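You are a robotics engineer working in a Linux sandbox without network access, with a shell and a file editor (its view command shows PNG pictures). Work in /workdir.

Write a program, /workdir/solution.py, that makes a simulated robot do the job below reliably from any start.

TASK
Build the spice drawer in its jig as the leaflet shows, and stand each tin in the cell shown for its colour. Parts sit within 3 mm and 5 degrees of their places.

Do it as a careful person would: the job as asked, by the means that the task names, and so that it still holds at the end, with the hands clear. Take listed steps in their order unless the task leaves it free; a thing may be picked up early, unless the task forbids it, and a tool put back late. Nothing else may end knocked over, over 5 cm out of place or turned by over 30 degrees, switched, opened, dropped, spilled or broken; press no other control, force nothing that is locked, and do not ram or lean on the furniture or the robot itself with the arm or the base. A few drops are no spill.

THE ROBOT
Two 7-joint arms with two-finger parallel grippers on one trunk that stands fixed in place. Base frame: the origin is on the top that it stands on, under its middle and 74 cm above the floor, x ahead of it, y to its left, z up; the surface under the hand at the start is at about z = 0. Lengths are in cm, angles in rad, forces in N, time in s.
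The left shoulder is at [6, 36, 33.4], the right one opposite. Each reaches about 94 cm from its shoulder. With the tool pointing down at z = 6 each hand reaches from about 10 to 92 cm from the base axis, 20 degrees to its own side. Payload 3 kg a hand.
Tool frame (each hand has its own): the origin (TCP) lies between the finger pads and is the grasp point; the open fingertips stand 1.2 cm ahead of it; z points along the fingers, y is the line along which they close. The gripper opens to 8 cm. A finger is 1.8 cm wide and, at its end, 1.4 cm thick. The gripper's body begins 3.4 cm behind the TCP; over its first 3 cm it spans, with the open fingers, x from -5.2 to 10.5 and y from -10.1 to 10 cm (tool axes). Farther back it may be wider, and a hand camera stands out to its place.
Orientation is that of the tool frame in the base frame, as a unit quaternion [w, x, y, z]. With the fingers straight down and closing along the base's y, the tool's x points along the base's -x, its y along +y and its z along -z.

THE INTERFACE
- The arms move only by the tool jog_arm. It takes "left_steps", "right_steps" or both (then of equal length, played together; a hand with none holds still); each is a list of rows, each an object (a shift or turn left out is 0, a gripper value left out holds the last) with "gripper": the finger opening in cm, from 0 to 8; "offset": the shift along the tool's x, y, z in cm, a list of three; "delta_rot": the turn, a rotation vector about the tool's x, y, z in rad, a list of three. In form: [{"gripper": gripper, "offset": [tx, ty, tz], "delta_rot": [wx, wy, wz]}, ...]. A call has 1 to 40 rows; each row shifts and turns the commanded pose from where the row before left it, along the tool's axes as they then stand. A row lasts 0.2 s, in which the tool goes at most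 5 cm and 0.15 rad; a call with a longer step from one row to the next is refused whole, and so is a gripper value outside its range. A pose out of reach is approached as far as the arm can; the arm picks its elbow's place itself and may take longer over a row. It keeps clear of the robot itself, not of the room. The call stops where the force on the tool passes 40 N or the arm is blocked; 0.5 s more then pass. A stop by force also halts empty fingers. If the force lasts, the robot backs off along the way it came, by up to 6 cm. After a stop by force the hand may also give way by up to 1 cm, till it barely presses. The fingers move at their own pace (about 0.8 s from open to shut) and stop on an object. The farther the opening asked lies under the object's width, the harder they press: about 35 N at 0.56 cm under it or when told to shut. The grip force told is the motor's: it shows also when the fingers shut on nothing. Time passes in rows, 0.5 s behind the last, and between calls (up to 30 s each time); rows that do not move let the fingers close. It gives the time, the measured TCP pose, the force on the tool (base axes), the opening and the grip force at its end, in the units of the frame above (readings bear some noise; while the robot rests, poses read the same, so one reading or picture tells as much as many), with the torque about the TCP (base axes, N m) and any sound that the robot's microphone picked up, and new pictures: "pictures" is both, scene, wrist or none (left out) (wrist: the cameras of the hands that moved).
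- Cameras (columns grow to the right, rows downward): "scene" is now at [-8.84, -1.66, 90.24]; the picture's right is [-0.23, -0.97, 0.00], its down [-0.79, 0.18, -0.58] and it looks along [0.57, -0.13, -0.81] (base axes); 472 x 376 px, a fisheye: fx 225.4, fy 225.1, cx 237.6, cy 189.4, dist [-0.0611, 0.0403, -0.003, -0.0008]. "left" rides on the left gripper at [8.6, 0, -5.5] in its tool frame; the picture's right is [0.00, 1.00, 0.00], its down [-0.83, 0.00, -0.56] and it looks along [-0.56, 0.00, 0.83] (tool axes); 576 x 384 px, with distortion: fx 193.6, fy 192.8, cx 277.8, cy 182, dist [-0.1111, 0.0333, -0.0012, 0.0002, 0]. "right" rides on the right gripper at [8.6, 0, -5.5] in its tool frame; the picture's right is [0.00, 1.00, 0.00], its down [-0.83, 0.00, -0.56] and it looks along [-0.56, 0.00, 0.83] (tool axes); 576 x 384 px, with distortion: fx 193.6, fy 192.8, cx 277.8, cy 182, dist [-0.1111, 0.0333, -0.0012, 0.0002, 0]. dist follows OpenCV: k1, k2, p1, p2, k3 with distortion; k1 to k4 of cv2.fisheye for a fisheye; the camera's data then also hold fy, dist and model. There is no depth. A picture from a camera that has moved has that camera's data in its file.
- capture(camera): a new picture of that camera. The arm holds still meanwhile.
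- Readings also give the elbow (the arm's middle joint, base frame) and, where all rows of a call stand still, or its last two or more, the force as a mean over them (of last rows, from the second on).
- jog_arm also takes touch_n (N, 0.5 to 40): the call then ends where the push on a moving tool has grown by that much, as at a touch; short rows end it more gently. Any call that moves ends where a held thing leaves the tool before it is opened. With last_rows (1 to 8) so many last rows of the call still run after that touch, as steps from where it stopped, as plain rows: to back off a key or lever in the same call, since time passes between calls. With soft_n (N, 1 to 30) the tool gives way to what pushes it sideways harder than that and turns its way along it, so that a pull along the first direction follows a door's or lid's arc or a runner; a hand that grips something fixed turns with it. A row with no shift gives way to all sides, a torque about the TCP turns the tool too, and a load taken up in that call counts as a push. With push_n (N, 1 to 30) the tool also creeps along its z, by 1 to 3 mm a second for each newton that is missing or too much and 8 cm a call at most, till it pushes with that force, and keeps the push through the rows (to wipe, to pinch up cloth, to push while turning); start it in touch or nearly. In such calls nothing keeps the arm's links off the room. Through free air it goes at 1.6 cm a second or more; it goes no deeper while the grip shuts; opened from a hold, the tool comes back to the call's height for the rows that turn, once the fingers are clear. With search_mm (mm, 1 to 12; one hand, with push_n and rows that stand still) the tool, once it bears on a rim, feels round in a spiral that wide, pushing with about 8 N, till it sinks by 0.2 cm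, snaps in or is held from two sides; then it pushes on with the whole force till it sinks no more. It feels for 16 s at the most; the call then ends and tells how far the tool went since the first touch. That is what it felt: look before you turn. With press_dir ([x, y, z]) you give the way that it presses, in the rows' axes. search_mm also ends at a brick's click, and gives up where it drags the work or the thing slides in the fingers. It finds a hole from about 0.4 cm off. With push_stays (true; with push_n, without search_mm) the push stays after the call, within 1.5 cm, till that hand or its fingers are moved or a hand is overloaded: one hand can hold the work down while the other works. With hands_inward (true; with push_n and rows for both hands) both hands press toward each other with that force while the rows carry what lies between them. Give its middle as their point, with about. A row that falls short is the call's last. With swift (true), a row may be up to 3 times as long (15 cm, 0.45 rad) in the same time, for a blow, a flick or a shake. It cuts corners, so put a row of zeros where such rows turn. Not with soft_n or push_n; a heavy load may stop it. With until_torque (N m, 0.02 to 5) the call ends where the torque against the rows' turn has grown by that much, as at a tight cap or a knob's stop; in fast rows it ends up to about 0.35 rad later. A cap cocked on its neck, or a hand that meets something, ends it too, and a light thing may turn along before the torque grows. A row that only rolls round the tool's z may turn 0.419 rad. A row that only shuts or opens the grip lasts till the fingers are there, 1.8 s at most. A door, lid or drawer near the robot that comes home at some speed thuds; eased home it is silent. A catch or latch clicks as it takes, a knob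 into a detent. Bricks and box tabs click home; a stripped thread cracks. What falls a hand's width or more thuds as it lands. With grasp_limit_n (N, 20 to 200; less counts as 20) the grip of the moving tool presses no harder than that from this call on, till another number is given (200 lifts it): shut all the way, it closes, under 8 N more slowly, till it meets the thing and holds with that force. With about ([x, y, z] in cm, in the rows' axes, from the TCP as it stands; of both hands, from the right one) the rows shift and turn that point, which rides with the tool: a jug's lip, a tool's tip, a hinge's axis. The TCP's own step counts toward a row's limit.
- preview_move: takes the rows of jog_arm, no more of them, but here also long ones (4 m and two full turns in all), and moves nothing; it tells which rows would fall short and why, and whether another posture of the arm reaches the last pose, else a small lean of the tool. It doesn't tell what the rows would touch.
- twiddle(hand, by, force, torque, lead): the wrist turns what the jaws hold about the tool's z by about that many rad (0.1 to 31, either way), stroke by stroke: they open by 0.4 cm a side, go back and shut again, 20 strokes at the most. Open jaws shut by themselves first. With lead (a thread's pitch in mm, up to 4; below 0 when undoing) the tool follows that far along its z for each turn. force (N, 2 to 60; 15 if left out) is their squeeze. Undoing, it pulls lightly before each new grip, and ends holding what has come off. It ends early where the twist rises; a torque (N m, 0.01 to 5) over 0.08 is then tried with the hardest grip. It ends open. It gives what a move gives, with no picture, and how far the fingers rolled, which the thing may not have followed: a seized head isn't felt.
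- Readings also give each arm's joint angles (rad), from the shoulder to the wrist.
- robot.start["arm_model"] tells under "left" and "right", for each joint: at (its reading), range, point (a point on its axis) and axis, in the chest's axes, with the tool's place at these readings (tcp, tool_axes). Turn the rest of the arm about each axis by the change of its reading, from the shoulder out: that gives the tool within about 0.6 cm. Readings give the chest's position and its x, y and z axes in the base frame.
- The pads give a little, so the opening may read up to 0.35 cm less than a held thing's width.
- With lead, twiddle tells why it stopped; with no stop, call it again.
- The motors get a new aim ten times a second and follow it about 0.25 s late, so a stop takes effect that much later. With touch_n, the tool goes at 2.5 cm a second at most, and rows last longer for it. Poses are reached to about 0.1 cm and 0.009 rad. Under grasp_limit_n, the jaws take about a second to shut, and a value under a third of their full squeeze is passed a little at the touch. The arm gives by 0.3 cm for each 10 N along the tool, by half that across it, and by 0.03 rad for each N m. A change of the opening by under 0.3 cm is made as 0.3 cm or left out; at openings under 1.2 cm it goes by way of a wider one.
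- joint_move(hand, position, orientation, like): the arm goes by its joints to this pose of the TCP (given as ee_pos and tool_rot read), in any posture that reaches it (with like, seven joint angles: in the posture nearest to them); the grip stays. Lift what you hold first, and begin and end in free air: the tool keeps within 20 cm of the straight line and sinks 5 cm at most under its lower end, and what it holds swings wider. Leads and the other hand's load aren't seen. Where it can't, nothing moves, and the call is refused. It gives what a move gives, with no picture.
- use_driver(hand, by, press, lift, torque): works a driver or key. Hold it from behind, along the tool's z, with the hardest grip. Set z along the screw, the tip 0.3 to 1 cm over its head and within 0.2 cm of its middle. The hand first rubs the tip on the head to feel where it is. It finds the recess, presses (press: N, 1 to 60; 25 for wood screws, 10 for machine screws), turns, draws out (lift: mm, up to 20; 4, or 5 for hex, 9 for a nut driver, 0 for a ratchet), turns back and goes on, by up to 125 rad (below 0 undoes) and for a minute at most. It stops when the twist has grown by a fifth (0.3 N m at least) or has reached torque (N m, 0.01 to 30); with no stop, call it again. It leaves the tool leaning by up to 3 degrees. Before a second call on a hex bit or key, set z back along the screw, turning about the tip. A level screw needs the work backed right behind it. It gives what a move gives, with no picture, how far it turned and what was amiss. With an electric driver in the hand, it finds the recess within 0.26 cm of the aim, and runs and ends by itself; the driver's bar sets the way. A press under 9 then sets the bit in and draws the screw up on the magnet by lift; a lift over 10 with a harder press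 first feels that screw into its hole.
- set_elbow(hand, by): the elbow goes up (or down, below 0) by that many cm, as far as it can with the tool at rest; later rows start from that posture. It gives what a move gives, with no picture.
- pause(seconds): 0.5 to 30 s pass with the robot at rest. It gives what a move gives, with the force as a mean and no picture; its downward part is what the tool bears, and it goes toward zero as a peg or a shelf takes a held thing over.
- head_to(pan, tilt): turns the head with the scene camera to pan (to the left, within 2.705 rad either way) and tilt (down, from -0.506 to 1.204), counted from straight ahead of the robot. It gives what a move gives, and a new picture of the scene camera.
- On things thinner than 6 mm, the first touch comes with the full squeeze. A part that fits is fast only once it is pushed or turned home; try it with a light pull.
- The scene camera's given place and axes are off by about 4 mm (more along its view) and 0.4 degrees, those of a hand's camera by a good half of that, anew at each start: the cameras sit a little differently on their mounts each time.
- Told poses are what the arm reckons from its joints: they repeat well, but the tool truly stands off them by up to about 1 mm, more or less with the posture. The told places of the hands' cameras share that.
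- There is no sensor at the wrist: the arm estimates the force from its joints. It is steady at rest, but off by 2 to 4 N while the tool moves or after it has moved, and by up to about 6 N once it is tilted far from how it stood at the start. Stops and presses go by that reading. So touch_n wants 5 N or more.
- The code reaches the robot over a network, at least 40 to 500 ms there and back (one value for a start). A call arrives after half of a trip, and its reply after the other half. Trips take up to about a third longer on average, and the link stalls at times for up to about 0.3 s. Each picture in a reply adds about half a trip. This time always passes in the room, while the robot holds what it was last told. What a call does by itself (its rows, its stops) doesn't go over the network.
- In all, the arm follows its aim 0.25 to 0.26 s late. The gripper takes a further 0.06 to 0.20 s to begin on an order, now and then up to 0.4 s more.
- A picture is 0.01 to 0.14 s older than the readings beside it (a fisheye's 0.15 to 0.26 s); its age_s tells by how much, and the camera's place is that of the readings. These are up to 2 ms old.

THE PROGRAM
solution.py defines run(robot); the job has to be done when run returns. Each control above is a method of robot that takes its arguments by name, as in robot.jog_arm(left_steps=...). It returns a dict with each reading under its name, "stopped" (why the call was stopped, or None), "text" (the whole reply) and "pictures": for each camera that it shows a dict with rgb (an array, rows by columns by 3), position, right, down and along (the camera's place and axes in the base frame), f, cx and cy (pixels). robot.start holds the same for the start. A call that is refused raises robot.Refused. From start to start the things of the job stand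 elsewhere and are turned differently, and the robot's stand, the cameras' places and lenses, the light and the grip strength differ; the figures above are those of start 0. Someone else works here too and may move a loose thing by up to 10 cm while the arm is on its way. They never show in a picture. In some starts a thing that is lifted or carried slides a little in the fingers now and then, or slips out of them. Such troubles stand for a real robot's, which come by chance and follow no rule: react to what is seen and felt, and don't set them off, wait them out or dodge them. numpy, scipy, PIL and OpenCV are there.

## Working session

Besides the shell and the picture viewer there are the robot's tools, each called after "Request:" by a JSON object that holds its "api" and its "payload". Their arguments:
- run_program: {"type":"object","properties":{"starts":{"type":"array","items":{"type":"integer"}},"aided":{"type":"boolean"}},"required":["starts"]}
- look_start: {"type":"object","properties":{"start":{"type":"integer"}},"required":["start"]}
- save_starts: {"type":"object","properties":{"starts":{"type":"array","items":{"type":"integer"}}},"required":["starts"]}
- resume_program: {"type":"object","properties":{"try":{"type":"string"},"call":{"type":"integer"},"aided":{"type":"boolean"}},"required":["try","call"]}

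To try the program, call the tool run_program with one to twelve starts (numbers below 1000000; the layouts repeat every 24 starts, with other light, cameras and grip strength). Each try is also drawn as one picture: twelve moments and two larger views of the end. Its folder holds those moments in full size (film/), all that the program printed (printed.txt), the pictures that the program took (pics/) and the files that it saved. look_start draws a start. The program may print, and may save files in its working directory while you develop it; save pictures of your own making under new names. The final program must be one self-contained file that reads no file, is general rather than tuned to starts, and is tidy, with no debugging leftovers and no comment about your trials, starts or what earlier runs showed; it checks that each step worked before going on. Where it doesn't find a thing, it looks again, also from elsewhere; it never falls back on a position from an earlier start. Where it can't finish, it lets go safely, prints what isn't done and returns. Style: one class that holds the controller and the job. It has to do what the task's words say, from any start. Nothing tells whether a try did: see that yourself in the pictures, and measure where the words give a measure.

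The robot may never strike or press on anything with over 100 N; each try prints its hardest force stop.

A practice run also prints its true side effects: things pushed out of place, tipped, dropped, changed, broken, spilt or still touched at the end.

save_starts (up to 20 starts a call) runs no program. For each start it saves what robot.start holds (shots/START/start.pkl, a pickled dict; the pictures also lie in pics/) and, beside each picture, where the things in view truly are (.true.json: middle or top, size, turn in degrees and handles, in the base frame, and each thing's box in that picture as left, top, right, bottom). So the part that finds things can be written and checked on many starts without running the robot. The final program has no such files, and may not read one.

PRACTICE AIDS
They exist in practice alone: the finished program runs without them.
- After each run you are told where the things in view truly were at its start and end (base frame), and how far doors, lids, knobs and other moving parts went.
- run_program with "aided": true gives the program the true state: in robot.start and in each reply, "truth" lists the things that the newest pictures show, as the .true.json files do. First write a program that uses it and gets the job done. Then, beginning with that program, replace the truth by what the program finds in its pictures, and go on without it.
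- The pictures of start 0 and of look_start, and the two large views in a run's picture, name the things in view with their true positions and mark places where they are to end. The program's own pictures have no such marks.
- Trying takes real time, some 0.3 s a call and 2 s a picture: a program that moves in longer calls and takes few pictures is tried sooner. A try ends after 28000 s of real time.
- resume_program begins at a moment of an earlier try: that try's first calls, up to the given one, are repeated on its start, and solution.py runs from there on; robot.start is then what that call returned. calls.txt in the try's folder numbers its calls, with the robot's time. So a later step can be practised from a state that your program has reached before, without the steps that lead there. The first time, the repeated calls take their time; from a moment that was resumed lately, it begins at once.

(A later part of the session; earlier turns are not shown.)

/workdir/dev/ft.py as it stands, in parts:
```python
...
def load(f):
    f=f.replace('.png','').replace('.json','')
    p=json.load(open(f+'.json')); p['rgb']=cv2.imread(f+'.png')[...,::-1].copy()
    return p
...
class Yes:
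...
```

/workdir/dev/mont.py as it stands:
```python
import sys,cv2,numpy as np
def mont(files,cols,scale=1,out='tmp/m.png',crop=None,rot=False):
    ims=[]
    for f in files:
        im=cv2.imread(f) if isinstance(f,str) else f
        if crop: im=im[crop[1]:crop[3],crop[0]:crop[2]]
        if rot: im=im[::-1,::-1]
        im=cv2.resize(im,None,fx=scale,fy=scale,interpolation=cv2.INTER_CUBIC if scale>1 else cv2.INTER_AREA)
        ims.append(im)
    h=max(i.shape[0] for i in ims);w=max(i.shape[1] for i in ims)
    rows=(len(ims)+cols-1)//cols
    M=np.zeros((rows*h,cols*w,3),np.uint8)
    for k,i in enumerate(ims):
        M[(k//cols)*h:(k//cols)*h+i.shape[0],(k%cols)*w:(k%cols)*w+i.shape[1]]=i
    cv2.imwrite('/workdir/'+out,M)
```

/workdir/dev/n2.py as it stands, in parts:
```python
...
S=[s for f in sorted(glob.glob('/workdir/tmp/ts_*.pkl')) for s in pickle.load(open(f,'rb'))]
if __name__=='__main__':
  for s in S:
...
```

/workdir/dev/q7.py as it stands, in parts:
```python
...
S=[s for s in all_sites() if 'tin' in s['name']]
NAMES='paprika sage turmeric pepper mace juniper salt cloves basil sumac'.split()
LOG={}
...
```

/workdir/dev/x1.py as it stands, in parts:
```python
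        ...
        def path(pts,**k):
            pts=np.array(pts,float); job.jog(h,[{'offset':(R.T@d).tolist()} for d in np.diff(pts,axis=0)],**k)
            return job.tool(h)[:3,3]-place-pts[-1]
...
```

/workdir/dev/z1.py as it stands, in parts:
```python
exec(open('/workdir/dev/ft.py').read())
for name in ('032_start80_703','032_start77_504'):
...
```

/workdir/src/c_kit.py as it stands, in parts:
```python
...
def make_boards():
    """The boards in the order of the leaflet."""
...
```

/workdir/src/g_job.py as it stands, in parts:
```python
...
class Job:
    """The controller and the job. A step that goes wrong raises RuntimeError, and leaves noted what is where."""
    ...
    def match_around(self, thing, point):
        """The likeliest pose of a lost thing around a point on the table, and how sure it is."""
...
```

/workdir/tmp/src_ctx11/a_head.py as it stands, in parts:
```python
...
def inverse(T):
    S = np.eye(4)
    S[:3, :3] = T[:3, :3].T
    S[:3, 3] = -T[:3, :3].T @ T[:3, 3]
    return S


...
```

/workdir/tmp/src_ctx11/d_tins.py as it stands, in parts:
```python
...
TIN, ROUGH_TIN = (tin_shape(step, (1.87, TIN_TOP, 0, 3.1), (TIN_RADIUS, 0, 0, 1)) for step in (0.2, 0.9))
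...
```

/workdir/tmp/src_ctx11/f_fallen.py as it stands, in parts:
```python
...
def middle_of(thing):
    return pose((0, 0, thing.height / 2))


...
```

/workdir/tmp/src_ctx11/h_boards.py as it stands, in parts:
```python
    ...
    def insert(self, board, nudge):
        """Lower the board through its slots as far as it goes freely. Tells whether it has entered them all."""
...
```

```bash
cd /workdir && cat src/i_tins.py; ps aux | grep harvest; tail -n 3 tmp/o0; tail -n 3 tmp/o1
```

```text
    # ------------------------------------------------------------ tins

    def cell_of(self, tin):
        return carry(world(self.jig), (*tin.cell, FLOOR))

    def rests(self, hand, hold, spot, cloud, most):
        """The poses in which the hand has room to set a tin down on that spot."""
        room = TIGHT if spot[2] > FLOOR / 2 else ROOMY
        return grips_about(hand, pose(spot), hold.rest, cloud, hold.width + room.slack, room.gap, most)

    def tin_grips(self, tin, T, *spared):
        """The hands, holds, grips and openings that have room at a tin as T; first those that do in its cell too."""
        cloud = self.obstacles(tin, *spared, spacing=0.7)
        first = TIGHT if T[2, 3] > FLOOR / 2 else ROOMY
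        plans = [(most, first, CAP_HOLDS, True) for most in (0.35, 0.6) if stands(T)]
        plans += [(most, room, holds, False) for most, kinds in product((0.6, 1.15), ((PASS_HOLDS, CAP_HOLDS), (LAY_HOLDS,)))
                  for room, holds in product((ROOMY, TIGHT), kinds)]
        for most, room, holds, direct in plans:
            for hold, hand in product(holds, sorted(self.hands[::-1], key=lambda hand: hand.parked)):
                if not direct or next(self.rests(hand, hold, self.cell_of(tin), cloud, most), None) is not None:
                    opening = min(hold.width + room.slack, 8)
                    for grip in islice(grips_about(hand, T, hold.local, cloud, opening, room.gap, most), 6):
                        yield hand, hold, grip, opening

    def go_to_tin(self, tin):
        """Bring a hand over the tin. Gives hand and grip, or None."""
        for hand, tin.hold, grip, opening in self.tin_grips(tin, world(tin.frame)):
            if self.approach(hand, tin, grip, opening):
                return hand, grip
        return tin.tried.clear()

    def drag_tin(self, tin):
        """Press on a lying tin and draw it to where a hand can take it, or at least into the open, if that can be."""
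        T, cloud = world(tin.frame), self.obstacles(tin, spacing=0.7)
        for stroke, _ in sorted(strokes(T, cloud), key=lambda entry: not any(self.tin_grips(tin, entry[1]))):
            for hand, first in islice(presses(self.hands[::-1], T, stroke, cloud), 6):
                if self.approach(hand, tin, first, 0):
                    self.move(hand, raised(first, 1.5), step=0.5, touch_n=10)
                    if not self.to_height(hand, first[2, 3] - 0.6, 0.1, touch_n=8):
                        self.slide(hand, (0, 0, -0.2))
                        self.slide(hand, stroke, 0.3, touch_n=15)
                    self.slide(hand, (0, 0, 5), 1)
                    self.lose(tin, 'has been drawn aside')

    def free_tin(self, tin):
        """Make room at a tin that no hand can take: move the loose tin that is most in the way, or draw it aside."""
        T = world(tin.frame)
        gaps = [(apart(world(t.frame), T)[0], t) for t in self.tins if t is not tin and t.frame and not t.done]
        near = [(len(list(islice(self.tin_grips(tin, T, t), 8))), -gap, t) for gap, t in gaps if gap < 16]
        gain, _, blocker = max(near, key=lambda entry: entry[:2], default=(0, 0, None))
        if not gain and abs(T[2, 2]) < 0.3:
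            self.drag_tin(tin)
        if not blocker:
            self.lose(tin, 'is where no hand can take it')
        self.move_tin(blocker, aside=True)

    def free_spots(self, tin):
        """Places on the table beside the jig from which an upright hand can take the tin on to its cell with ease."""
        def effort(hand, spot):
            return strain(hand, from_polar(hand, *polar(hand, pose(spot))[:2], 7))

        spots = carry(world(self.jig), grid(np.arange(-6, 30, 2), np.arange(-46, -23, 2), [0]))
        gaps = cKDTree(self.obstacles()[:, :2]).query(spots[:, :2])[0]
        hands = [hand for hand in self.hands if effort(hand, self.cell_of(tin)) < 0.7]
        efforts = np.array([min([1] + [effort(hand, spot) for hand in hands]) for spot in spots])
        return [spots[k] for k in np.argsort(20 * efforts - gaps.clip(0, 12)) if gaps[k] > 4.5 and efforts[k] < 0.4]

    def lies_handy(self, T, cloud):
        """Whether a tin that lies as T can be taken with ease in a hold by which it gets upright."""
        return any(True for hand, hold in product(self.hands, PASS_HOLDS + CAP_HOLDS)
                   for _ in grips_about(hand, T, hold.local, cloud, hold.width + ROOMY.slack, 0.7, 0.3))

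    def sight_tin(self, hand, tin, reach, built=()):
        """See exactly where a tin is that is thought to be under the hand. Gives how far off that was."""
        view, T = self.look(hand), world(tin.frame)
        place = make_frame(pose(T[:3, 3]), play=make_play((0.3, 0.3, 0.05, 0, 0, 0)))
        tin.frame, outline = make_frame(shifted(T, -T[:3, 3]), place, shape=TIN), NEAR_TIN if stands(T) else FALLEN_TIN
        self.stage([view], [tin.frame], outline)
        search([view], view.bodies[0], grid(span(reach, 0.1), span(reach, 0.1), [0], [0], [0], [0]), 1.0, place)
        self.stage([view], [tin.frame, *built], outline)
        fit([view], [frame.play for frame in (place, *built)], (3, 2))
        self.stage([view], [tin.frame], outline)
        if edge_merit([view]) < (0.15 if built else 0.3):
            tin.frame = make_frame(T, shape=TIN)
            self.lose(tin, 'is not where it was')
        if stands(T):
            note_colours(view, tin)
        return (world(tin.frame) - T)[:3, 3] * (1, 1, 0)

    def aim(self, hand, tin, grip):
        """Correct a grip by how the tin shows under the hand. A tin that lies on the table is followed while it rolls."""
        T = world(tin.frame)
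        if stands(T):
            return shifted(grip, self.sight_tin(hand, tin, 1.6))
        if (T @ middle_of(tin))[2, 3] > TIN_RADIUS + 0.4:
            return grip
        for _ in range(6):
            rolled = self.sight_tin(hand, tin, 2.2)
            grip = shifted(grip, rolled)
            if np.linalg.norm(rolled) < 0.2:
                return grip
            self.move(hand, raised(grip, 5), step=0.3, touch_n=10)
        return self.lose(tin, 'keeps rolling')

    def pass_tin(self, giver, tin):
        """Turn up the cap of a tin that is held by its body, and take it over by that with the other hand."""
        taker, hold = self.other(giver), CAP_HOLDS[0]
        self.travel(giver, downward((38, -2 * giver.side, 21), -1.7 * giver.side, 1.05), 21)
        grip = self.pose_of(tin) @ pose(turn=(0, 0, np.pi)) @ hold.local
        self.grip(taker, hold.width + 2.5)
        self.travel(taker, grip @ pose((0, 0, -5)), 30)
        self.take(taker, tin, grip, hold.width, inverse(hold.local), grip @ pose((0, 0, -2.3)))
        tin.hold = hold
        self.grip(giver, 8)
        self.move(giver, self.tool(giver) @ pose((0, 0, -9)), step=2)
        return taker

    def carry_tin(self, hand, tin, spots):
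        """Carry the held tin over the first of these spots at which its hold will do. Gives that spot."""
        def rests(spot, choosy):
            poses = self.rests(hand, tin.hold, spot, cloud, 0.4 if choosy and spot[2] < FLOOR / 2 else 0.9)
            return islice((T for T in poses if tin.hold.stands or not choosy or self.lies_handy(T @ tin.frame.local, cloud)), 3)

        self.make_room_for(hand)
        cloud = self.obstacles(spacing=0.7)
        for spot, rest in islice(((s, T) for choosy in (True, False) for s in spots for T in rests(s, choosy)), 24):
            if way := self.way_to(hand, shifted(rest, (0, 0, 6.5)), 16.5, 6, [rest]):
                self.follow(hand, way)
                return spot
        raise RuntimeError(f'the {tin.name} cannot be carried anywhere')

    def set_tin(self, hand, tin, spot):
        """Set the held tin down on the spot beneath it: its cell, or one on the table."""
        level, in_cell = self.tool(hand), spot[2] > FLOOR / 2
        if in_cell:
            view = self.look(hand)
            self.stage([view], self.built())
            view.screens.append(make_frame(tin.frame.local, view.tool, shape=TIN))
            fit([view], [frame.play for frame in self.built()])
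            spot = self.cell_of(tin)
        goal = shifted(level, spot - (level @ tin.frame.local @ tin.hold.local @ inverse(tin.hold.rest))[:3, 3])
        self.move(hand, shifted(goal, (0, 0, 6)), step=0.25)
        if self.move(hand, shifted(goal, (0, 0, 1.2)), step=0.5, touch_n=10):
            self.move(hand, shifted(goal, (0, 0, -0.9)), step=0.2, touch_n=7)
        if self.tool(hand)[2, 3] > goal[2, 3] + 1.5:
            self.move(hand, level, step=1)
            raise RuntimeError(f'the {tin.name} does not come down on its place')
        self.put(tin, make_frame(pose(spot) if tin.hold.stands else self.pose_of(tin), shape=TIN))
        tin.tried.clear()
        self.release(hand, tin.hold.width + (TIGHT if in_cell else ROOMY).slack)
        if not tin.hold.stands:
            self.lose(tin, 'lies on the table and may have rolled')

    def centre_tin(self, hand, tin):
        """See that the tin under the hand stands in the middle of its cell, and shift it there if not."""
        for limit in (0.14, 0.16, 0.19, 0.22, 0.25):
            self.sight_tin(hand, tin, 0.5, self.built())
            foot = world(tin.frame)[:3, 3]
            miss = (self.cell_of(tin) - foot) * (1, 1, 0)
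            tin.done = np.linalg.norm(miss) < limit
            if tin.done:
                return tin.tried.clear()
            grip = pose(foot, (0, 0, yaw_of(self.tool(hand)))) @ tin.hold.local
            self.take(hand, tin, grip, tin.hold.width, inverse(tin.hold.local))
            self.move(hand, *[shifted(self.tool(hand), miss * part + (0, 0, up)) for part, up in
                              ((0, 0.4), (1, 0.6), (1, -0.2))], step=0.15, touch_n=10)
            self.put(tin, make_frame(pose(self.cell_of(tin)), shape=TIN))
            self.release(hand, tin.hold.width + TIGHT.slack)
        raise RuntimeError(f'the {tin.name} does not stay in the middle of its cell')

    def move_tin(self, tin, aside=False):
        """Bring a tin one step on: into its cell or, if that can't be or isn't wanted yet, to a free spot."""
        hand, spots = self.holder(tin), self.free_spots(tin)
        if hand:
            spots = spots[tin.steps % 3 * 5:] or spots
        else:
            found, T = self.go_to_tin(tin), world(tin.frame)
            if not found:
                return self.lose(tin, 'is where no hand can take it') if aside else self.free_tin(tin)
            hand, grip = found
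            if stands(T) and np.linalg.norm(T[:3, 3] - self.cell_of(tin)) < 0.8:
                return self.centre_tin(hand, tin)
            self.take(hand, tin, self.aim(hand, tin, grip), tin.hold.width, inverse(tin.hold.local))
            if not stands(T):
                self.move(hand, raised(self.tool(hand), 5), step=0.6)
            if stands(T) or tin.hold.passes:
                spots = [self.cell_of(tin)][aside:] + spots
            if tin.hold.passes:
                hand = self.pass_tin(hand, tin)
        spot = self.carry_tin(hand, tin, spots)
        self.set_tin(hand, tin, spot)
        if spot[2] > FLOOR / 2:
            self.centre_tin(hand, tin)

    def inspect(self):
        """Look over the filled drawer. A tin that doesn't show in the middle of its cell isn't done."""
        views = self.look_around(carry(world(self.jig), (11, 0, 0)))
        frames = [make_frame(pose(self.cell_of(tin)), play=make_play((0.3, 0.3, 0, 0, 0, 0)), shape=TIN) for tin in self.tins]
        for tin, frame in zip(self.tins, frames):
            self.put(tin, frame)
        self.stage(views, frames + self.built())
        fit(views, [frame.play for frame in frames + self.built() + [view.tool for view in views]], (5, 4, 3, 2))
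        for k, tin in enumerate(self.tins):
            miss = (world(tin.frame)[:3, 3] - self.cell_of(tin))[:2]
            tin.done = np.linalg.norm(miss) < 0.22 and found_share(*[view.bodies[k] for view in views]) > 0.3

    # ------------------------------------------------------------ the whole

    def attempt(self, step, *arguments):
        """Take a step. Tells whether it went well, and prints why not."""
        try:
            step(*arguments)
        except (RuntimeError, self.robot.Refused) as trouble:
            print(f'Trouble: {trouble}.')
            return False
        return True

    def work(self):
        """Work on what is in hand or lost, else on the first thing that isn't done. Tells whether all get done."""
        things = self.boards + self.tins
        while thing := next(iter([t for t in things if self.holder(t) or not t.frame] + [t for t in things if not t.done]), None):
            thing.steps += 1
            if thing.steps > MOST_STEPS:
                return False
            self.attempt(self.unroll, self.right)
            self.attempt(self.locate if not thing.frame else self.move_tin if thing.shape is TIN else self.mount_board, thing)
        return True

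    def clear_away(self, hand):
        """Park a hand. What it still holds is first lowered till it rests on something."""
        if hand.load:
            self.to_height(hand, 2, 0.3, touch_n=8)
            self.put(hand.load, None)
            self.release(hand, self.width(hand) + 1.5, 8)
        self.park(hand)

    def run(self):
        if any(self.attempt(self.survey, aside) for aside in (0, 5, -4)) and self.work():
            self.attempt(self.inspect)
            self.work()
        for hand in sorted(self.hands, key=lambda hand: hand.parked):
            self.attempt(self.clear_away, hand)
        missing = [thing.name for thing in self.boards + self.tins if not thing.done]
        print('Not done: ' + ', '.join(missing) + '.' if missing else 'The drawer is built and filled.')


def run(robot):
    Job(robot).run()
agent    11914  0.0  0.0   4320  2688 ?        S    16:45   0:00 grep harvest
```

```bash
cd /workdir && cat dev/harvest.py; ls tmp/h | sed 's/_[0-9]*.pkl//' | sort | uniq -c; cat dev/ft.py; cat dev/chaos_t.py; cat dev/chaos_b.py; cat dev/spy.py; cat dev/drops.py
```

```text
"""harvest.py RUN... : replay with the run's own solution.py; pickle state, views and truth at each match_around"""
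import sys, pickle, cv2, contextlib, io, numpy as np
class Done(BaseException): pass
for run_ in sys.argv[1:]:
    G = {'__name__': 'sol'}; exec(compile(open(f'/workdir/runs/{run_}/solution.py').read(), 'solution.py', 'exec'), G)
    class Tape:
        class Refused(Exception): pass
        def __init__(s): s.start, s.log = pickle.load(open(f'/workdir/runs/{run_}/log.pkl', 'rb')); s.k = 0
        def __getattr__(s, name):
            def call(**kw):
                if s.k >= len(s.log): raise Done()
                n, _, r = s.log[s.k]
                if n != name: print(run_, 'DIVERGED at', s.k + 1, n, name, file=sys.stderr); raise Done()
                s.k += 1
                if isinstance(r, str): raise s.Refused(r)
                for p in r.get('pictures', {}).values():
                    if p['rgb'].ndim < 3: p['rgb'] = cv2.imdecode(p['rgb'], 1)
                return r
            return call
    look = G['Job'].look_around
    def look_around(job, point):
        views = look(job, point); f = sys._getframe(1); thing = f.f_locals.get('thing')
        state = {k: v for k, v in vars(job).items() if k != 'robot' and not callable(v)}
        keep = [v.rgb for v in views]
        for v in views: v.rgb = v.rgb.astype(np.uint8)
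        truths = [r['truth'] for _, _, r in job.robot.log[-14:] if isinstance(r, dict) and 'truth' in r]
        pickle.dump((state, views, thing and thing.name, point, truths), open(f'/workdir/tmp/h/{run_}_{job.robot.n}.pkl', 'wb'))
        for v, k in zip(views, keep): v.rgb = k
        return views
    G['Job'].look_around = look_around
    with contextlib.redirect_stdout(io.StringIO()):
        try: G['run'](G['Spy'](Tape()))
        except Done: pass
     17 032_start73
      3 032_start74
     13 032_start75
      5 032_start76
     14 032_start77
      3 032_start78
     23 032_start79
     16 032_start80
      9 034_start73
     20 034_start74
     28 034_start76
     13 034_start77
import sys,glob,json,os,pickle,time; sys.path.insert(0,'/workdir/dev')
exec(compile(''.join(open(_f).read() for _f in sorted(glob.glob('/workdir/src/[a-z]_*.py'))),'/workdir/solution.py','exec'))
from mont import mont
np.set_printoptions(precision=3,suppress=True,linewidth=170)
def load(f):
    f=f.replace('.png','').replace('.json','')
    p=json.load(open(f+'.json')); p['rgb']=cv2.imread(f+'.png')[...,::-1].copy()
    return p
def start(i): return pickle.load(open(f'/workdir/shots/{i}/start.pkl','rb'))
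def told_mount(d,h):
    T=pose(d[h+'_ee_pos']); T[:3,:3]=Rotation.from_matrix(np.array(d['arm_model'][h]['tool_axes']).T).as_matrix()
    return inverse(T)@told_pose(d['pictures'][h])
def handview(f,M,mp,w,sig=(.05,.05,.05,.0015,.0015,.0015)):
    p=load(f); tool=make_frame(told_pose(p)@inverse(M),play=make_play(sig),shape=gripper_shape(w))
    v=make_view(p,make_frame(M,tool,mp),tool); v.name=f
    return v
def sceneview(f):
    p=load(f) if isinstance(f,str) else f
    return make_view(p,make_frame(told_pose(p),play=make_play((.4,.4,.5,.005,.005,.005))))
def overlay(v,s=2,reach=3,rot=True):
    im=cv2.resize(np.clip(v.rgb,0,255).astype(np.uint8)[...,::-1],None,fx=s,fy=s,interpolation=cv2.INTER_CUBIC)
    for b,(P,A,L) in zip(v.bodies,visible_edges(v) if v.bodies else []):
        if not len(P): continue
        T=world(b); px,n=edge_normals(v,carry(T,P),A@T[:3,:3].T); o,t=snap(v,px,n,reach)
        for a,nn,oo,tt in zip(px,n,o,t):
            c=(0,255,0) if abs(oo)<1.2 and tt>.15 else (0,0,255) if tt>.15 else (255,0,0)
            f=lambda q:tuple(int(round(x*16)) for x in (q+.5)*s-.5)
            cv2.circle(im,f(a),18,c,-1,cv2.LINE_AA,4)
            if tt>.15: cv2.line(im,f(a),f(a+nn*oo),(0,255,255),1,cv2.LINE_AA,4)
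    return im[::-1,::-1].copy() if rot and not v.fisheye else im
def edge_table(views,shape,reach=4,minn=8):
    D={}
    for v in views:
        for b,(P,A,L) in zip(v.bodies,visible_edges(v)):
            if b.shape is not shape or not len(P): continue
            T=world(b); W=carry(T,P); px,n=edge_normals(v,W,A@T[:3,:3].T); o,t=snap(v,px,n,reach)
            rate=((project(v,W+0.001*np.eye(3)[:,None])-px)*n).sum(-1).T/0.001@T[:3,:3]
            for k in range(len(P)):
                if t[k]>.2: D.setdefault(L[k],[]).append(np.r_[rate[k],o[k],t[k]])
    for l,r in sorted(D.items()):
        r=np.array(r)
        if len(r)<minn: continue
        x=np.zeros(3)
        for _ in range(8):
            w=r[:,4]/(1+((r[:,3]-r[:,:3]@x)/.7)**2); H=r[:,:3].T@(r[:,:3]*w[:,None])+np.eye(3)*60; x=np.linalg.solve(H,r[:,:3].T@(w*r[:,3]))
        P=shape.points[shape.lines==l]
        print('xyz'[shape.axes[shape.lines==l][0].argmax()],np.round(P.mean(0),2),len(r),'shift',np.round(x,2),'sd',np.round(np.sqrt(np.diag(np.linalg.inv(H))),2),'mad %.2f'%np.median(np.abs(r[:,3]-r[:,:3]@x)))
JY={6:-3,13:-3,14:-3,15:-3,16:-3,17:-3,19:-3,5:2,9:2,0:17,3:17,11:17,7:27}
def JJ(i):
    i%=24
    return (25. if i in (8,17) else 30.),float(JY.get(i,7))
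RECS={int(f.split('start')[1].split('/')[0]):f for f in sorted(glob.glob('/workdir/runs/01[12]_start*/rec.pkl'))}
def rec(i):
    r=pickle.load(open(RECS[i],'rb')); mp={h:make_play((.17,.17,.17,.003,.003,.003)) for h in ('left','right')}; V=[]
    for tag,h,p,w,ql,qr in r['pics']:
        if h=='scene': v=sceneview(p)
        else:
            M=told_mount(r['start'],h); tool=make_frame(told_pose(p)@inverse(M),play=make_play((.05,.05,.05,.0015,.0015,.0015)),shape=gripper_shape(max(w,.1)))
            v=make_view(p,make_frame(M,tool,mp[h]),tool)
        v.tag=tag; v.hand=h; v.q={'left':ql,'right':qr}; V.append(v)
    return r,V,mp
def bgr(v): 
    im=v.rgb.astype(np.uint8)[...,::-1]
    return im if v.fisheye else im[::-1,::-1]
def calib(i):
    r,V,mp=rec(i); jig=make_frame(pose((*JJ(i),0)),play=make_play((1,1,0,0,0,.01)),shape=DRAWER); face=make_frame(np.eye(4),jig,shape=FACE); fx=make_frame(np.eye(4),jig,shape=FIXTURES)
    for v in V: v.bodies=[jig,face]; v.screens+=[fx]
    W=[v for v in V if not v.fisheye]
    fit(W,[jig.play,*mp.values()]+[v.tool.play for v in W],(6,4,3,2))
    fit(V[:1],[V[0].camera.play],(4,3,2))
    return r,V,mp,jig
def plane(v,o,u,w,nu,nv):
    g=np.asarray(o,float)+np.arange(nu)[None,:,None]*np.asarray(u,float)+np.arange(nv)[:,None,None]*np.asarray(w,float)
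    return sample(v.rgb,project(v,g)).astype(np.uint8)[...,::-1].copy()
class Yes:
    class Refused(Exception): pass
    def preview_move(s, **k): return {'text': 'fine'}
def state(name):
    job = Job.__new__(Job); vars(job).update(pickle.load(open(f'/workdir/tmp/st_{name}.pkl', 'rb'))); job.robot = Yes()
    for t in job.tins:
        t.shape = TIN
        if t.frame: t.frame.shape = TIN
    return job
def bulk_work(self, things):
    failed = []
    while thing := next(iter([t for t in things if self.holder(t) or not t.frame] + [t for t in things if not t.done]), None):
        thing.steps += 1
        if thing.steps > 9:
            print('#%d GIVEUP' % self.robot.n, thing.name); failed.append(thing.name); things = [t for t in things if t is not thing]
            if self.holder(thing) or thing.shape is not TIN: break
            continue
        self.attempt(self.unroll, self.right)
        self.attempt(self.locate if not thing.frame else self.move_tin if thing.shape is TIN else self.mount_board, thing)
    TROUBLES[:] = ['%d troubles' % len(TROUBLES)] + ['GIVEUP ' + f for f in failed]
def script(job):
    rng = rng_of(job); plan = {}
    for k in rng.permutation(10)[:7]: plan[job.tins[k].name] = int(rng.integers(2, 9) if rng.random() < 0.8 else rng.integers(9, 20))
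    print(plan); Dropper(job, plan)
    if any(job.attempt(job.survey, a) for a in (0, 5, -4)): bulk_work(job, job.boards + job.tins)
    for hand in sorted(job.hands, key=lambda hand: hand.parked): job.attempt(job.clear_away, hand)
def bulk_work(self, things):
    failed = []
    while thing := next(iter([t for t in things if self.holder(t) or not t.frame] + [t for t in things if not t.done]), None):
        thing.steps += 1
        if thing.steps > 9:
            print('#%d GIVEUP' % self.robot.n, thing.name); failed.append(thing.name); things = [t for t in things if t is not thing]
            if self.holder(thing) or thing.shape is not TIN: break
            continue
        self.attempt(self.unroll, self.right)
        self.attempt(self.locate if not thing.frame else self.move_tin if thing.shape is TIN else self.mount_board, thing)
    TROUBLES[:] = ['%d troubles' % len(TROUBLES)] + ['GIVEUP ' + f for f in failed]
def script(job):
    rng = rng_of(job); plan = {}
    for k in rng.permutation(9)[:6]: plan[job.boards[k].name] = int(rng.integers(2, 9) if rng.random() < 0.8 else rng.integers(9, 16))
    print(plan); Dropper(job, plan)
    if any(job.attempt(job.survey, a) for a in (0, 5, -4)): bulk_work(job, job.boards)
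    for hand in sorted(job.hands, key=lambda hand: hand.parked): job.attempt(job.clear_away, hand)


# ---- development wrapper
import pickle, traceback, time as _time, sys as _sys
np.set_printoptions(precision=2, suppress=True, linewidth=200)
LAST = [0]
_slip_of = slip_of
def slip_of(m, v):
    LAST[0] = _slip_of(m, v); return LAST[0]
MERIT = [0]
_edge_merit = edge_merit
def edge_merit(v):
    MERIT[0] = _edge_merit(v); return MERIT[0]
TROUBLES = []
def attempt(self, step, *a):
    try: step(*a)
    except (RuntimeError, self.robot.Refused) as e:
        print('#%d TROUBLE' % self.robot.n, e, 'merit %.2f' % MERIT[0]); TROUBLES.append('#%d %s' % (self.robot.n, str(e)[4:].replace('for cell ', '').replace('divider ', '')[:32])); return False
    return True
Job.attempt = attempt
class Spy:
    def __init__(s, robot):
        s.r = robot; s.start = robot.start; s.Refused = robot.Refused; s.log = []; s.n = 0; s.truth = None
    def __getattr__(s, name):
        def call(**kw):
            s.n += 1
            try: r = getattr(s.r, name)(**kw)
            except s.Refused as e:
                s.log.append((name, kw, str(e))); print('  REFUSED', name, e); raise
            s.log.append((name, kw, r))
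            if 'truth' in r: s.truth = r['truth']
            if name == 'preview_move' and 'fall short' in r['text']: print('  #%d preview' % s.n, r['text'].split('(', 1)[1][:70])
            if r.get('stopped'):
                h = 'left' if 'left_steps' in kw else 'right'
                print('  #%d STOP' % s.n, r['stopped'][:110], r.get(h + '_ee_pos'), r.get(h + '_wrist_force'))
            if 'sound' in r['text'] or 'heard' in r['text']: print('  #%d SOUND' % s.n, [l for l in r['text'].split('\n') if 'sound' in l or 'heard' in l])
            return r
        return call
def trace(job, spy):
    def wrap_(name, after):
        f = getattr(job, name)
        def g(*a, **k):
            r = f(*a, **k)
            try: after(r, *a, **k)
            except Exception: traceback.print_exc(file=_sys.stdout)
            return r
        setattr(job, name, g)
    def off(f): return np.r_[f.play.off[:3], 100 * f.play.off[3:]]
    def vec(T): return np.r_[T[:3, 3], 100 * turn_of(T)]
    def mnt(h): return vec(inverse(h.told) @ relative(h.mount))
    def truth(p):
        if not spy.truth: return ''
        t = min(spy.truth, key=lambda t: np.linalg.norm(np.array(t['centre'][:2]) - p[:2]))
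        return 'T %s %s y%s t%s %s' % (t['name'][:7], t['centre'], t['yaw'], t['tilt'], t['foot_top_z'])
    H = {
     'survey': lambda r, a: print('#%d survey jig' % spy.n, world(job.jig)[:2, 3], '%.4f' % yaw_of(world(job.jig)), 'page', world(job.page.parent)[:2, 3], 'L', mnt(job.left), 'R', mnt(job.right), '\n   tins', *[world(t.frame)[:2, 3].round(1) for t in job.tins]),
     'sight_racked': lambda r, b, *a: print('#%d ==' % spy.n, b.name, 'racked', world(b.frame)[:3, 3], off(b.frame), 'share %.2f' % found_share(b.frame), truth(world(b.frame)[:3, 3])),
     'sight_held': lambda r, h, V, B: print('  #%d held' % spy.n, len(V), off(h.load.frame)[[0, 2, 4]], 'mnt', off(h.mount)[:3], 'jig', off(job.jig), 'sh %.2f' % found_share(*B), 'tcp', job.tool(h)[:3, 3],
          *(['miss', vec(inverse(job.slot_pose(h.load)) @ world(V[-1].bodies[-1]))] if hasattr(h.load, 'seated') and B else [])),
     'sits_level': lambda r, b, v: None if r and not np.any(np.abs(LAST[0]) > (.11, .11, .015)) else print('     #%d slip %s' % (spy.n, r), LAST[0], 'tcp', job.tool(job.left)[:3, 3], '' if r else '!!'),
     'approach': lambda r, h, t, g, o: r and print('#%d PLAN' % spy.n, t.name, world(t.frame)[:3, 3], h.name, polar(h, g), 'open %.1f strain %.2f' % (o, strain(h, g)), len(t.tried)),
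     'take': lambda r, h, t, g, w, held: print('  #%d took' % spy.n, h.name, 'w', job.width(h), 'tool in thing', vec(inverse(t.frame.local))),
     'carry_tin': lambda r, h, t, S: print('  #%d over' % spy.n, r, polar(h, job.tool(h))),
     'sight_tin': lambda r, h, t, e, *a: print('  #%d tin' % spy.n, h.name, world(t.frame)[:3, 3], 'moved', r[:2], 'merit %.2f' % MERIT[0], 'inJ', carry(inverse(world(job.jig)), world(t.frame)[:3, 3])[:2] - t.cell if a else '', truth(world(t.frame)[:3, 3])),
     'match_around': lambda r, t, p: print('#%d MATCH' % spy.n, t.name, p, 'merit %.2f' % r[1], (r[0] @ middle_of(t))[:3, 3], 'yaw %.0f tilt %.0f' % (np.degrees(yaw_of(r[0])), np.degrees(np.arccos(r[0][2, 2]))), truth((r[0] @ middle_of(t))[:3, 3])),
     'pass_right': lambda r, b: print('  #%d PASSED right' % spy.n, job.width(job.right), truth((job.pose_of(b) @ middle_of(b))[:3, 3])),
     'pass_left': lambda r, b: print('  #%d PASSED left' % spy.n, (job.pose_of(b) @ middle_of(b))[:3, 3], 'pitch %.1f' % np.degrees(job.pose_of(b)[2, 0]), truth((job.pose_of(b) @ middle_of(b))[:3, 3])),
     'pass_tin': lambda r, g, t: print('  #%d PASSED TIN to' % spy.n, r.name, job.width(r), truth(job.pose_of(t)[:3, 3])),
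     'put_back': lambda r, b: print('  #%d PUT BACK' % spy.n, world(b.frame)[:3, 3], truth(world(b.frame)[:3, 3])),
     'inspect': lambda r: print('#%d INSPECT' % spy.n, *['%d:%.2f' % (t.done, np.linalg.norm((world(t.frame)[:3, 3] - job.cell_of(t))[:2])) for t in job.tins]),
     'insert': lambda r, b, n: print('  #%d INSERT' % spy.n, b.name, n, r),
     'enter': lambda r, b, e, n, V: print('  #%d ENTER' % spy.n, b.name, e, n, r, job.now['left_wrist_force']),
     'press_home': lambda r, b: print('  #%d seated' % spy.n, b.name, truth(world(b.frame)[:3, 3]), 't', job.now['time_s']),
    }
    for k, v in H.items():
        if hasattr(job, k): wrap_(k, v)
def run(robot):
    import contextlib, io
    live = not isinstance(robot, Spy); spy = Spy(robot) if live else robot
    job = Job(spy); trace(job, spy); t0 = _time.process_time(); globals()['JOB'] = job
    out = open('trace.txt', 'w', buffering=1) if live else _sys.stdout
    last = ''
    with contextlib.redirect_stdout(out):
        try: globals().get('script', Job.run)(job)
        except Exception as e: traceback.print_exc(file=_sys.stdout); last = repr(e)
    print('END', sum(t.done for t in job.boards), sum(t.done for t in job.tins), 'cpu %.0f' % (_time.process_time() - t0), last, *TROUBLES[:12], sep='|')
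    if live:
        for name, kw, r in spy.log:
            if isinstance(r, dict):
                for p in r.get('pictures', {}).values(): p['rgb'] = cv2.imencode('.png', p['rgb'])[1]
        pickle.dump((robot.start, spy.log), open('log.pkl', 'wb'))
class Dropper:
    """dev only: lets go of the load after so many rows"""
    def __init__(s, job, plan):
        s.job = job; s.plan = plan; s.jog = job.jog; job.jog = s
    def __call__(s, hand, rows, **o):
        name = hand.load and hand.load.name
        if name in s.plan and 'offset' in rows[0] and 'touch_n' not in o:
            if s.plan[name] < len(rows):
                i = s.plan.pop(name); w = s.job.width(hand)
                rows = [dict(r) for r in rows[:i + 2]]; rows[i]['gripper'] = min(w + 1.2, 8)
                load, hand.load = hand.load, None
                s.jog(hand, rows); print('#%d DROP' % s.job.robot.n, name, s.job.tool(hand)[:3, 3]); hand.load = load
                s.job.robot.pause(seconds=1); s.jog(hand, [{'gripper': 0.0}])
                raise RuntimeError('not dropped')
            s.plan[name] -= len(rows)
        return s.jog(hand, rows, **o)
def rng_of(job):
    return np.random.default_rng(int(abs(job.now['left_ee_pos'][0] * 1000 + job.now['right_ee_pos'][1] * 37) + job.now['pictures']['scene']['rgb'].sum()) % 99991)
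```

```bash
cd /workdir && cat > dev/hm.py <<'EOF'
"""hm.py pattern [mod k]: run match_around on harvested looks"""
import sys; sys.path.insert(0,'/workdir/dev')
exec(open('/workdir/dev/ft.py').read())
NAMES='paprika sage turmeric pepper mace juniper salt cloves basil sumac'.split()
def harvested(f):
    st,views,name,point,truths=pickle.load(open(f,'rb'))
    job=Job.__new__(Job); vars(job).update(st); job.robot=Yes()
    for t in job.tins:
        t.shape=TIN
        if t.frame: t.frame.shape=TIN
    for b,n in zip(job.boards,make_boards()):
        b.shape=n.shape
        if b.frame: b.frame.shape=n.shape
    for v in views: v.rgb=v.rgb.astype(np.float32)
    job.look_around=lambda p: views
    thing=next((t for t in job.boards+job.tins if t.name==name),None)
    T={}
    for tr in truths:
        for t in tr: T[t['name']]=t
    return job,views,thing,np.array(point[:2]),T
def spice(job,t): return NAMES[[x.name for x in job.tins].index(t.name)]
if __name__=='__main__':
    fs=sorted(glob.glob('/workdir/tmp/h/'+sys.argv[1]+'.pkl'),key=lambda f:(f.rsplit('_',1)[0],int(f.rsplit('_',1)[1][:-4])))
    if len(sys.argv)>2: fs=fs[int(sys.argv[3])::int(sys.argv[2])]
    for f in fs:
        job,views,thing,point,T=harvested(f)
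        if thing is None or thing.shape is not TIN: continue
        t0=time.process_time(); before=[t.frame is not None for t in job.tins]
        P,m=job.match_around(thing,point); mid=(P@middle_of(thing))[:3,3]
        near=min(T.values(),key=lambda t:np.linalg.norm(np.array(t['centre'])-mid)); me=[t for n,t in T.items() if spice(job,thing) in n]
        d=np.linalg.norm(np.array(near['centre'])-mid)
        print(os.path.basename(f)[:-4],spice(job,thing),len(views),'m %.2f'%m,'parts',np.round(globals().get('PARTS',[0]),2),mid.round(1),'tilt %.0f'%np.degrees(np.arccos(P[2,2])),'| near',near['name'][:14],'%.1f'%d,'| own',me and (me[0]['centre'],me[0]['tilt']),'lost:',[spice(job,t) for t,b in zip(job.tins,before) if b and not t.frame],'%.0fs'%(time.process_time()-t0),flush=True)
EOF
sleep 120; ps aux | grep harvest | head -3; ls tmp/h | wc -l
```

```text
agent    11960  0.0  0.0   4320  2668 ?        S    16:47   0:00 grep harvest
184
```

```bash
cd /workdir && export OMP_NUM_THREADS=1 OPENBLAS_NUM_THREADS=1 && python - <<'EOF'
s=open('dev/hm.py').read()
s=s.replace("NAMES=","""_s=open('/workdir/src/f_fallen.py').read()
exec(compile(_s.replace("    return T @ inverse(middle_of(thing))","    globals()['PARTS']=(edges,cover(T))\\n    return T @ inverse(middle_of(thing))"),'ff','exec'))
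NAMES=""",1)
open('dev/hm.py','w').write(s)
EOF
(python dev/hm.py '*' 2 0 > tmp/o0 2>&1 &) ; (python dev/hm.py '*' 2 1 > tmp/o1 2>&1 &) ; sleep 200; cat tmp/o0 tmp/o1 | sort | cut -c1-220
```

```text
    near=min(T.values(),key=lambda t:np.linalg.norm(np.array(t['centre'])-mid)); me=[t for n,t in T.items() if spice(job,thing) in n]
    near=min(T.values(),key=lambda t:np.linalg.norm(np.array(t['centre'])-mid)); me=[t for n,t in T.items() if spice(job,thing) in n]
  File "/workdir/dev/hm.py", line 32, in <module>
  File "/workdir/dev/hm.py", line 32, in <module>
Traceback (most recent call last):
Traceback (most recent call last):
ValueError: min() iterable argument is empty
ValueError: min() iterable argument is empty
```

```bash
cd /workdir && export OMP_NUM_THREADS=1 OPENBLAS_NUM_THREADS=1 && sed -i "s/near=min(T.values(),key=/near=min(list(T.values()) or [dict(name='?',centre=[0,0,0])],key=/" dev/hm.py && 
(python dev/hm.py '034*' 2 0 > tmp/o0 2>&1 &) ; (python dev/hm.py '034*' 2 1 > tmp/o1 2>&1 &) ; sleep 420; cat tmp/o0 tmp/o1 | sort -t_ -k2,2 -k3,3n | cut -c5-220
```

```text
start73_378 paprika 4 m 0.83 parts [0.73 0.63] [ 33.8 -47.5   2.2] tilt 90 | near paprika tin 0.2 | own ([33.7, -47.6, 2.3], 90) lost: [] 10s
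start73_433 sage 4 m 0.76 parts [0.66 0.65] [ 22.  -28.3   2.2] tilt 90 | near sage tin 0.2 | own ([22.0, -28.5, 2.3], 90) lost: [] 12s
start73_461 turmeric 4 m 0.81 parts [0.71 0.72] [ 24.2 -21.2   3.4] tilt 1 | near turmeric tin 0.1 | own ([24.2, -21.3, 3.5], 0) lost: [] 11s
start73_509 sage 4 m 0.81 parts [0.71 0.77] [ 58.3 -38.9   2.3] tilt 90 | near sage tin 0.1 | own ([58.2, -39.0, 2.3], 90) lost: [] 10s
start73_542 sage 4 m 0.84 parts [0.74 0.75] [ 58.6 -35.8   2.3] tilt 90 | near sage tin 0.2 | own ([58.6, -36.0, 2.3], 90) lost: [] 10s
start73_582 pepper 4 m 0.55 parts [0.51 0.03] [39.3 -1.7  7.8] tilt 1 | near pepper tin 0.2 | own ([39.3, -1.9, 7.9], 0) lost: [] 11s
start73_595 pepper 4 m 0.65 parts [0.55 0.42] [39.4 -1.8  7.8] tilt 1 | near pepper tin 0.2 | own ([39.3, -1.9, 7.9], 0) lost: [] 11s
start73_683 cloves 4 m 0.70 parts [0.6  0.28] [ 42.  -30.2   2.1] tilt 90 | near sage tin 17.6 | own [] lost: [] 11s
start73_770 sumac 4 m 0.79 parts [0.69 0.72] [ 37.5 -31.7   2.3] tilt 91 | near sage tin 21.6 | own [] lost: [] 11s
start74_380 sage 4 m 0.79 parts [0.69 0.72] [ 45.9 -18.7   2.3] tilt 90 | near sage tin 0.1 | own ([46.0, -18.6, 2.3], 90) lost: [] 10s
start74_449 turmeric 4 m 0.83 parts [0.73 0.67] [ 24.  -10.    2.3] tilt 91 | near turmeric tin 0.1 | own ([24.1, -9.9, 2.3], 90) lost: [] 11s
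start74_473 pepper 4 m 0.54 parts [0.44 0.39] [ 41.9 -19.5   3.5] tilt 0 | near pepper tin 0.2 | own ([41.9, -19.3, 3.5], 0) lost: [] 11s
start74_486 pepper 4 m 0.60 parts [0.5 0.4] [ 41.8 -19.3   3.3] tilt 1 | near pepper tin 0.2 | own ([41.9, -19.3, 3.5], 0) lost: [] 10s
start74_545 pepper 4 m 0.58 parts [0.48 0.38] [ 41.8 -19.4   3.5] tilt 1 | near pepper tin 0.2 | own ([41.9, -19.3, 3.5], 0) lost: [] 10s
start74_585 mace 4 m 0.56 parts [0.5  0.06] [ 43.  -23.6   3.3] tilt 2 | near mace tin 8.1 | own ([48.5, -29.5, 3.5], 0) lost: [] 10s
start74_643 salt 4 m 0.74 parts [0.64 0.35] [11.3 22.5  2.4] tilt 89 | near salt tin 0.1 | own ([11.2, 22.5, 2.3], 90) lost: [] 10s
start74_647 salt 1 m 0.00 parts [0.5  0.06] [28.6 10.1 21.2] tilt 0 | near long divider 20.0 | own ([11.2, 22.5, 2.3], 90) lost: [] 0s
start74_660 salt 4 m 0.10 parts [0.   1.52] [49.4 -7.9 12.9] tilt 82 | near pepper tin 13.3 | own ([11.2, 22.5, 2.3], 90) lost: [] 10s
start74_675 salt 4 m 0.20 parts [0.1 0.1] [63.2 -2.4 11.4] tilt 93 | near drawer back 19.9 | own ([11.2, 22.5, 2.3], 90) lost: [] 10s
start74_690 salt 4 m 0.38 parts [0.28 2.27] [56.6 54.3 12.9] tilt 101 | near paprika tin 38.4 | own ([11.2, 22.5, 2.3], 90) lost: [] 10s
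start74_700 salt 3 m 0.83 parts [0.73 0.52] [11.4 22.4  2.5] tilt 90 | near salt tin 0.3 | own ([11.2, 22.5, 2.3], 90) lost: [] 10s
start74_710 salt 3 m 0.87 parts [0.77 0.52] [11.4 22.4  2.5] tilt 90 | near salt tin 0.3 | own ([11.2, 22.5, 2.3], 90) lost: [] 9s
start74_745 salt 4 m 0.80 parts [0.7  0.74] [ 34.  -26.8   2.3] tilt 90 | near salt tin 0.1 | own ([34.0, -26.7, 2.3], 90) lost: [] 9s
start74_823 basil 4 m 0.71 parts [0.61 0.6 ] [32.2 -3.6  3. ] tilt 91 | near drawer side 8.8 | own [] lost: [] 10s
start74_837 basil 4 m 0.69 parts [0.59 0.6 ] [32.3 -3.7  2.9] tilt 89 | near drawer side 8.7 | own [] lost: [] 10s
start74_850 basil 4 m 0.73 parts [0.63 0.59] [32.3 -3.7  3. ] tilt 91 | near drawer side 8.7 | own [] lost: [] 10s
start74_863 basil 4 m 0.72 parts [0.62 0.57] [32.3 -3.6  2.9] tilt 88 | near drawer side 8.7 | own [] lost: [] 10s
start74_876 basil 4 m 0.71 parts [0.61 0.57] [32.2 -3.7  2.9] tilt 89 | near drawer side 8.7 | own [] lost: [] 10s
start74_901 sumac 4 m 0.75 parts [0.65 0.59] [ 23.3 -13.5   2.3] tilt 89 | near drawer side 17.1 | own [] lost: [] 10s
start76_448 turmeric 3 m 0.85 parts [0.75 0.75] [15.2 13.   2.5] tilt 89 | near turmeric tin 0.3 | own ([15.1, 12.9, 2.3], 90) lost: [] 10s
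start76_458 turmeric 3 m 0.84 parts [0.74 0.67] [15.3 13.   2.5] tilt 89 | near turmeric tin 0.3 | own ([15.1, 12.9, 2.3], 90) lost: [] 10s
start76_493 turmeric 4 m 0.85 parts [0.75 0.75] [ 40.8 -15.4   2.2] tilt 88 | near turmeric tin 0.1 | own ([40.9, -15.3, 2.3], 90) lost: [] 10s
start76_555 pepper 4 m 0.75 parts [0.66 0.09] [ 48.9 -15.1   2.2] tilt 93 | near pepper tin 0.2 | own ([49.0, -15.1, 2.3], 90) lost: [] 10s
start76_579 salt 4 m 0.74 parts [0.64 0.57] [ 39.  -39.    3.5] tilt 0 | near salt tin 0.2 | own ([39.2, -39.0, 3.5], 0) lost: [] 10s
start76_592 pepper 4 m 0.74 parts [0.66 0.09] [ 48.9 -15.    2.2] tilt 88 | near pepper tin 0.2 | own ([49.0, -15.1, 2.3], 90) lost: [] 10s
start76_605 pepper 4 m 0.75 parts [0.66 0.09] [ 48.9 -15.    2.2] tilt 87 | near pepper tin 0.2 | own ([49.0, -15.1, 2.3], 90) lost: [] 10s
start76_618 pepper 4 m 0.72 parts [0.67 0.05] [ 48.9 -15.    2.2] tilt 88 | near pepper tin 0.2 | own ([49.0, -15.1, 2.3], 90) lost: [] 10s
start76_642 mace 4 m 0.87 parts [0.77 0.55] [ 42.1 -17.4   2.2] tilt 91 | near mace tin 0.2 | own ([42.2, -17.3, 2.3], 90) lost: [] 10s
start76_655 mace 4 m 0.86 parts [0.76 0.68] [ 42.1 -17.4   2.2] tilt 91 | near mace tin 0.2 | own ([42.2, -17.3, 2.3], 90) lost: [] 10s
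start76_761 cloves 4 m 0.72 parts [0.62 0.29] [  8.2 -13.9   3.4] tilt 1 | near drawer side 32.0 | own [] lost: [] 11s
start76_779 cloves 2 m 0.78 parts [0.68 0.53] [11.4 -7.6  2.2] tilt 88 | near long divider 27.9 | own [] lost: [] 8s
start76_825 cloves 4 m 0.30 parts [ 0.3 -0. ] [56.9  5.2  2.1] tilt 115 | near drawer back 9.6 | own [] lost: [] 10s
start76_838 cloves 4 m 0.56 parts [0.51 0.05] [38.3  6.9  4.3] tilt 1 | near long divider 3.4 | own [] lost: [] 11s
start76_851 cloves 4 m 0.57 parts [0.53 0.05] [38.4  6.6  4.3] tilt 4 | near long divider 3.5 | own [] lost: [] 11s
start76_895 basil 4 m 0.81 parts [0.71 0.63] [23.2 -9.5  2.2] tilt 90 | near drawer side 16.6 | own [] lost: [] 11s
start76_959 sumac 3 m 0.44 parts [0.34 0.56] [ 4.8 -4.4  3.3] tilt 85 | near long divider 32.5 | own [] lost: [] 10s
start76_972 sumac 4 m 0.71 parts [0.61 0.54] [ 6.5 -5.9  2.4] tilt 90 | near long divider 31.5 | own [] lost: [] 11s
start76_1021 sumac 1 m 0.00 parts [0.34 0.56] [29.   3.9 21.1] tilt 0 | near long divider 19.8 | own [] lost: [] 0s
start76_1037 sumac 4 m 0.28 parts [0.18 0.45] [ 0.7 -6.9  4.6] tilt 136 | near long divider 37.3 | own [] lost: [] 10s
start76_1058 sumac 0 m 0.00 parts [0.34 0.56] [29.   3.9 21.1] tilt 0 | near long divider 19.8 | own [] lost: [] 0s
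start76_1071 sumac 4 m 0.07 parts [ 0.07 -0.  ] [ 6.1 25.3  3.5] tilt 135 | near juniper tin 32.8 | own [] lost: [] 10s
start76_1119 sumac 3 m 0.82 parts [0.72 0.38] [ 6.3 -6.1  2.2] tilt 90 | near long divider 31.8 | own [] lost: [] 10s
start76_1151 sumac 2 m 0.74 parts [0.64 0.44] [ 6.5 -6.1  2.4] tilt 92 | near long divider 31.6 | own [] lost: [] 8s
start76_1164 sumac 4 m 0.29 parts [ 0.31 -0.02] [59.3  9.2  2.8] tilt 92 | near drawer back 11.9 | own [] lost: [] 10s
start76_1179 sumac 4 m 0.82 parts [0.72 0.49] [ 6.4 -6.1  2.4] tilt 92 | near long divider 31.7 | own [] lost: [] 11s
start76_1206 sumac 2 m 0.81 parts [0.71 0.44] [ 6.6 -6.   2.5] tilt 88 | near long divider 31.5 | own [] lost: [] 8s
start76_1222 sumac 4 m 0.03 parts [0.03 0.  ] [ 16.4 -36.7   6.5] tilt 78 | near drawer side 36.9 | own [] lost: [] 9s
start77_421 sage 4 m 0.67 parts [0.57 0.66] [ 54.9 -14.4   3.9] tilt 26 | near sage tin 0.1 | own ([54.9, -14.3, 4.0], 27) lost: [] 10s
start77_434 sage 4 m 0.73 parts [0.63 0.66] [ 54.9 -14.4   3.8] tilt 27 | near sage tin 0.2 | own ([54.9, -14.3, 4.0], 27) lost: [] 10s
start77_461 sage 4 m 0.72 parts [0.62 0.67] [ 55.  -14.3   3.8] tilt 27 | near sage tin 0.2 | own ([54.9, -14.3, 4.0], 27) lost: [] 10s
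start77_474 sage 4 m 0.72 parts [0.62 0.66] [ 54.9 -14.4   3.8] tilt 27 | near sage tin 0.2 | own ([54.9, -14.3, 4.0], 27) lost: [] 10s
start77_510 mace 4 m 0.79 parts [0.69 0.45] [ 32.5 -26.4   2.3] tilt 90 | near mace tin 0.1 | own ([32.5, -26.4, 2.3], 90) lost: [] 10s
start77_523 mace 4 m 0.77 parts [0.67 0.5 ] [ 32.5 -26.4   2.3] tilt 90 | near mace tin 0.0 | own ([32.5, -26.4, 2.3], 90) lost: [] 10s
start77_547 turmeric 4 m 0.78 parts [0.68 0.69] [ 30.7 -34.3   3.4] tilt 0 | near turmeric tin 0.1 | own ([30.7, -34.3, 3.5], 0) lost: [] 10s
start77_596 pepper 3 m 0.56 parts [0.46 0.66] [  9.4 -15.1   2.1] tilt 88 | near pepper tin 0.3 | own ([9.5, -15.0, 2.3], 90) lost: [] 9s
start77_624 pepper 4 m 0.62 parts [0.52 0.33] [ 46.8 -24.7   2.1] tilt 90 | near pepper tin 0.2 | own ([46.8, -24.7, 2.3], 90) lost: [] 10s
start77_692 mace 4 m 0.83 parts [0.73 0.36] [ 42.  -24.1   2.2] tilt 90 | near mace tin 0.1 | own ([42.0, -24.1, 2.3], 90) lost: [] 10s
start77_747 juniper 4 m 0.80 parts [0.7  0.51] [ 41.5 -47.2   2.1] tilt 90 | near juniper tin 0.2 | own ([41.5, -47.2, 2.3], 90) lost: [] 10s
start77_760 juniper 4 m 0.77 parts [0.67 0.53] [ 41.5 -47.2   2.2] tilt 88 | near juniper tin 0.1 | own ([41.5, -47.2, 2.3], 90) lost: [] 10s
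```

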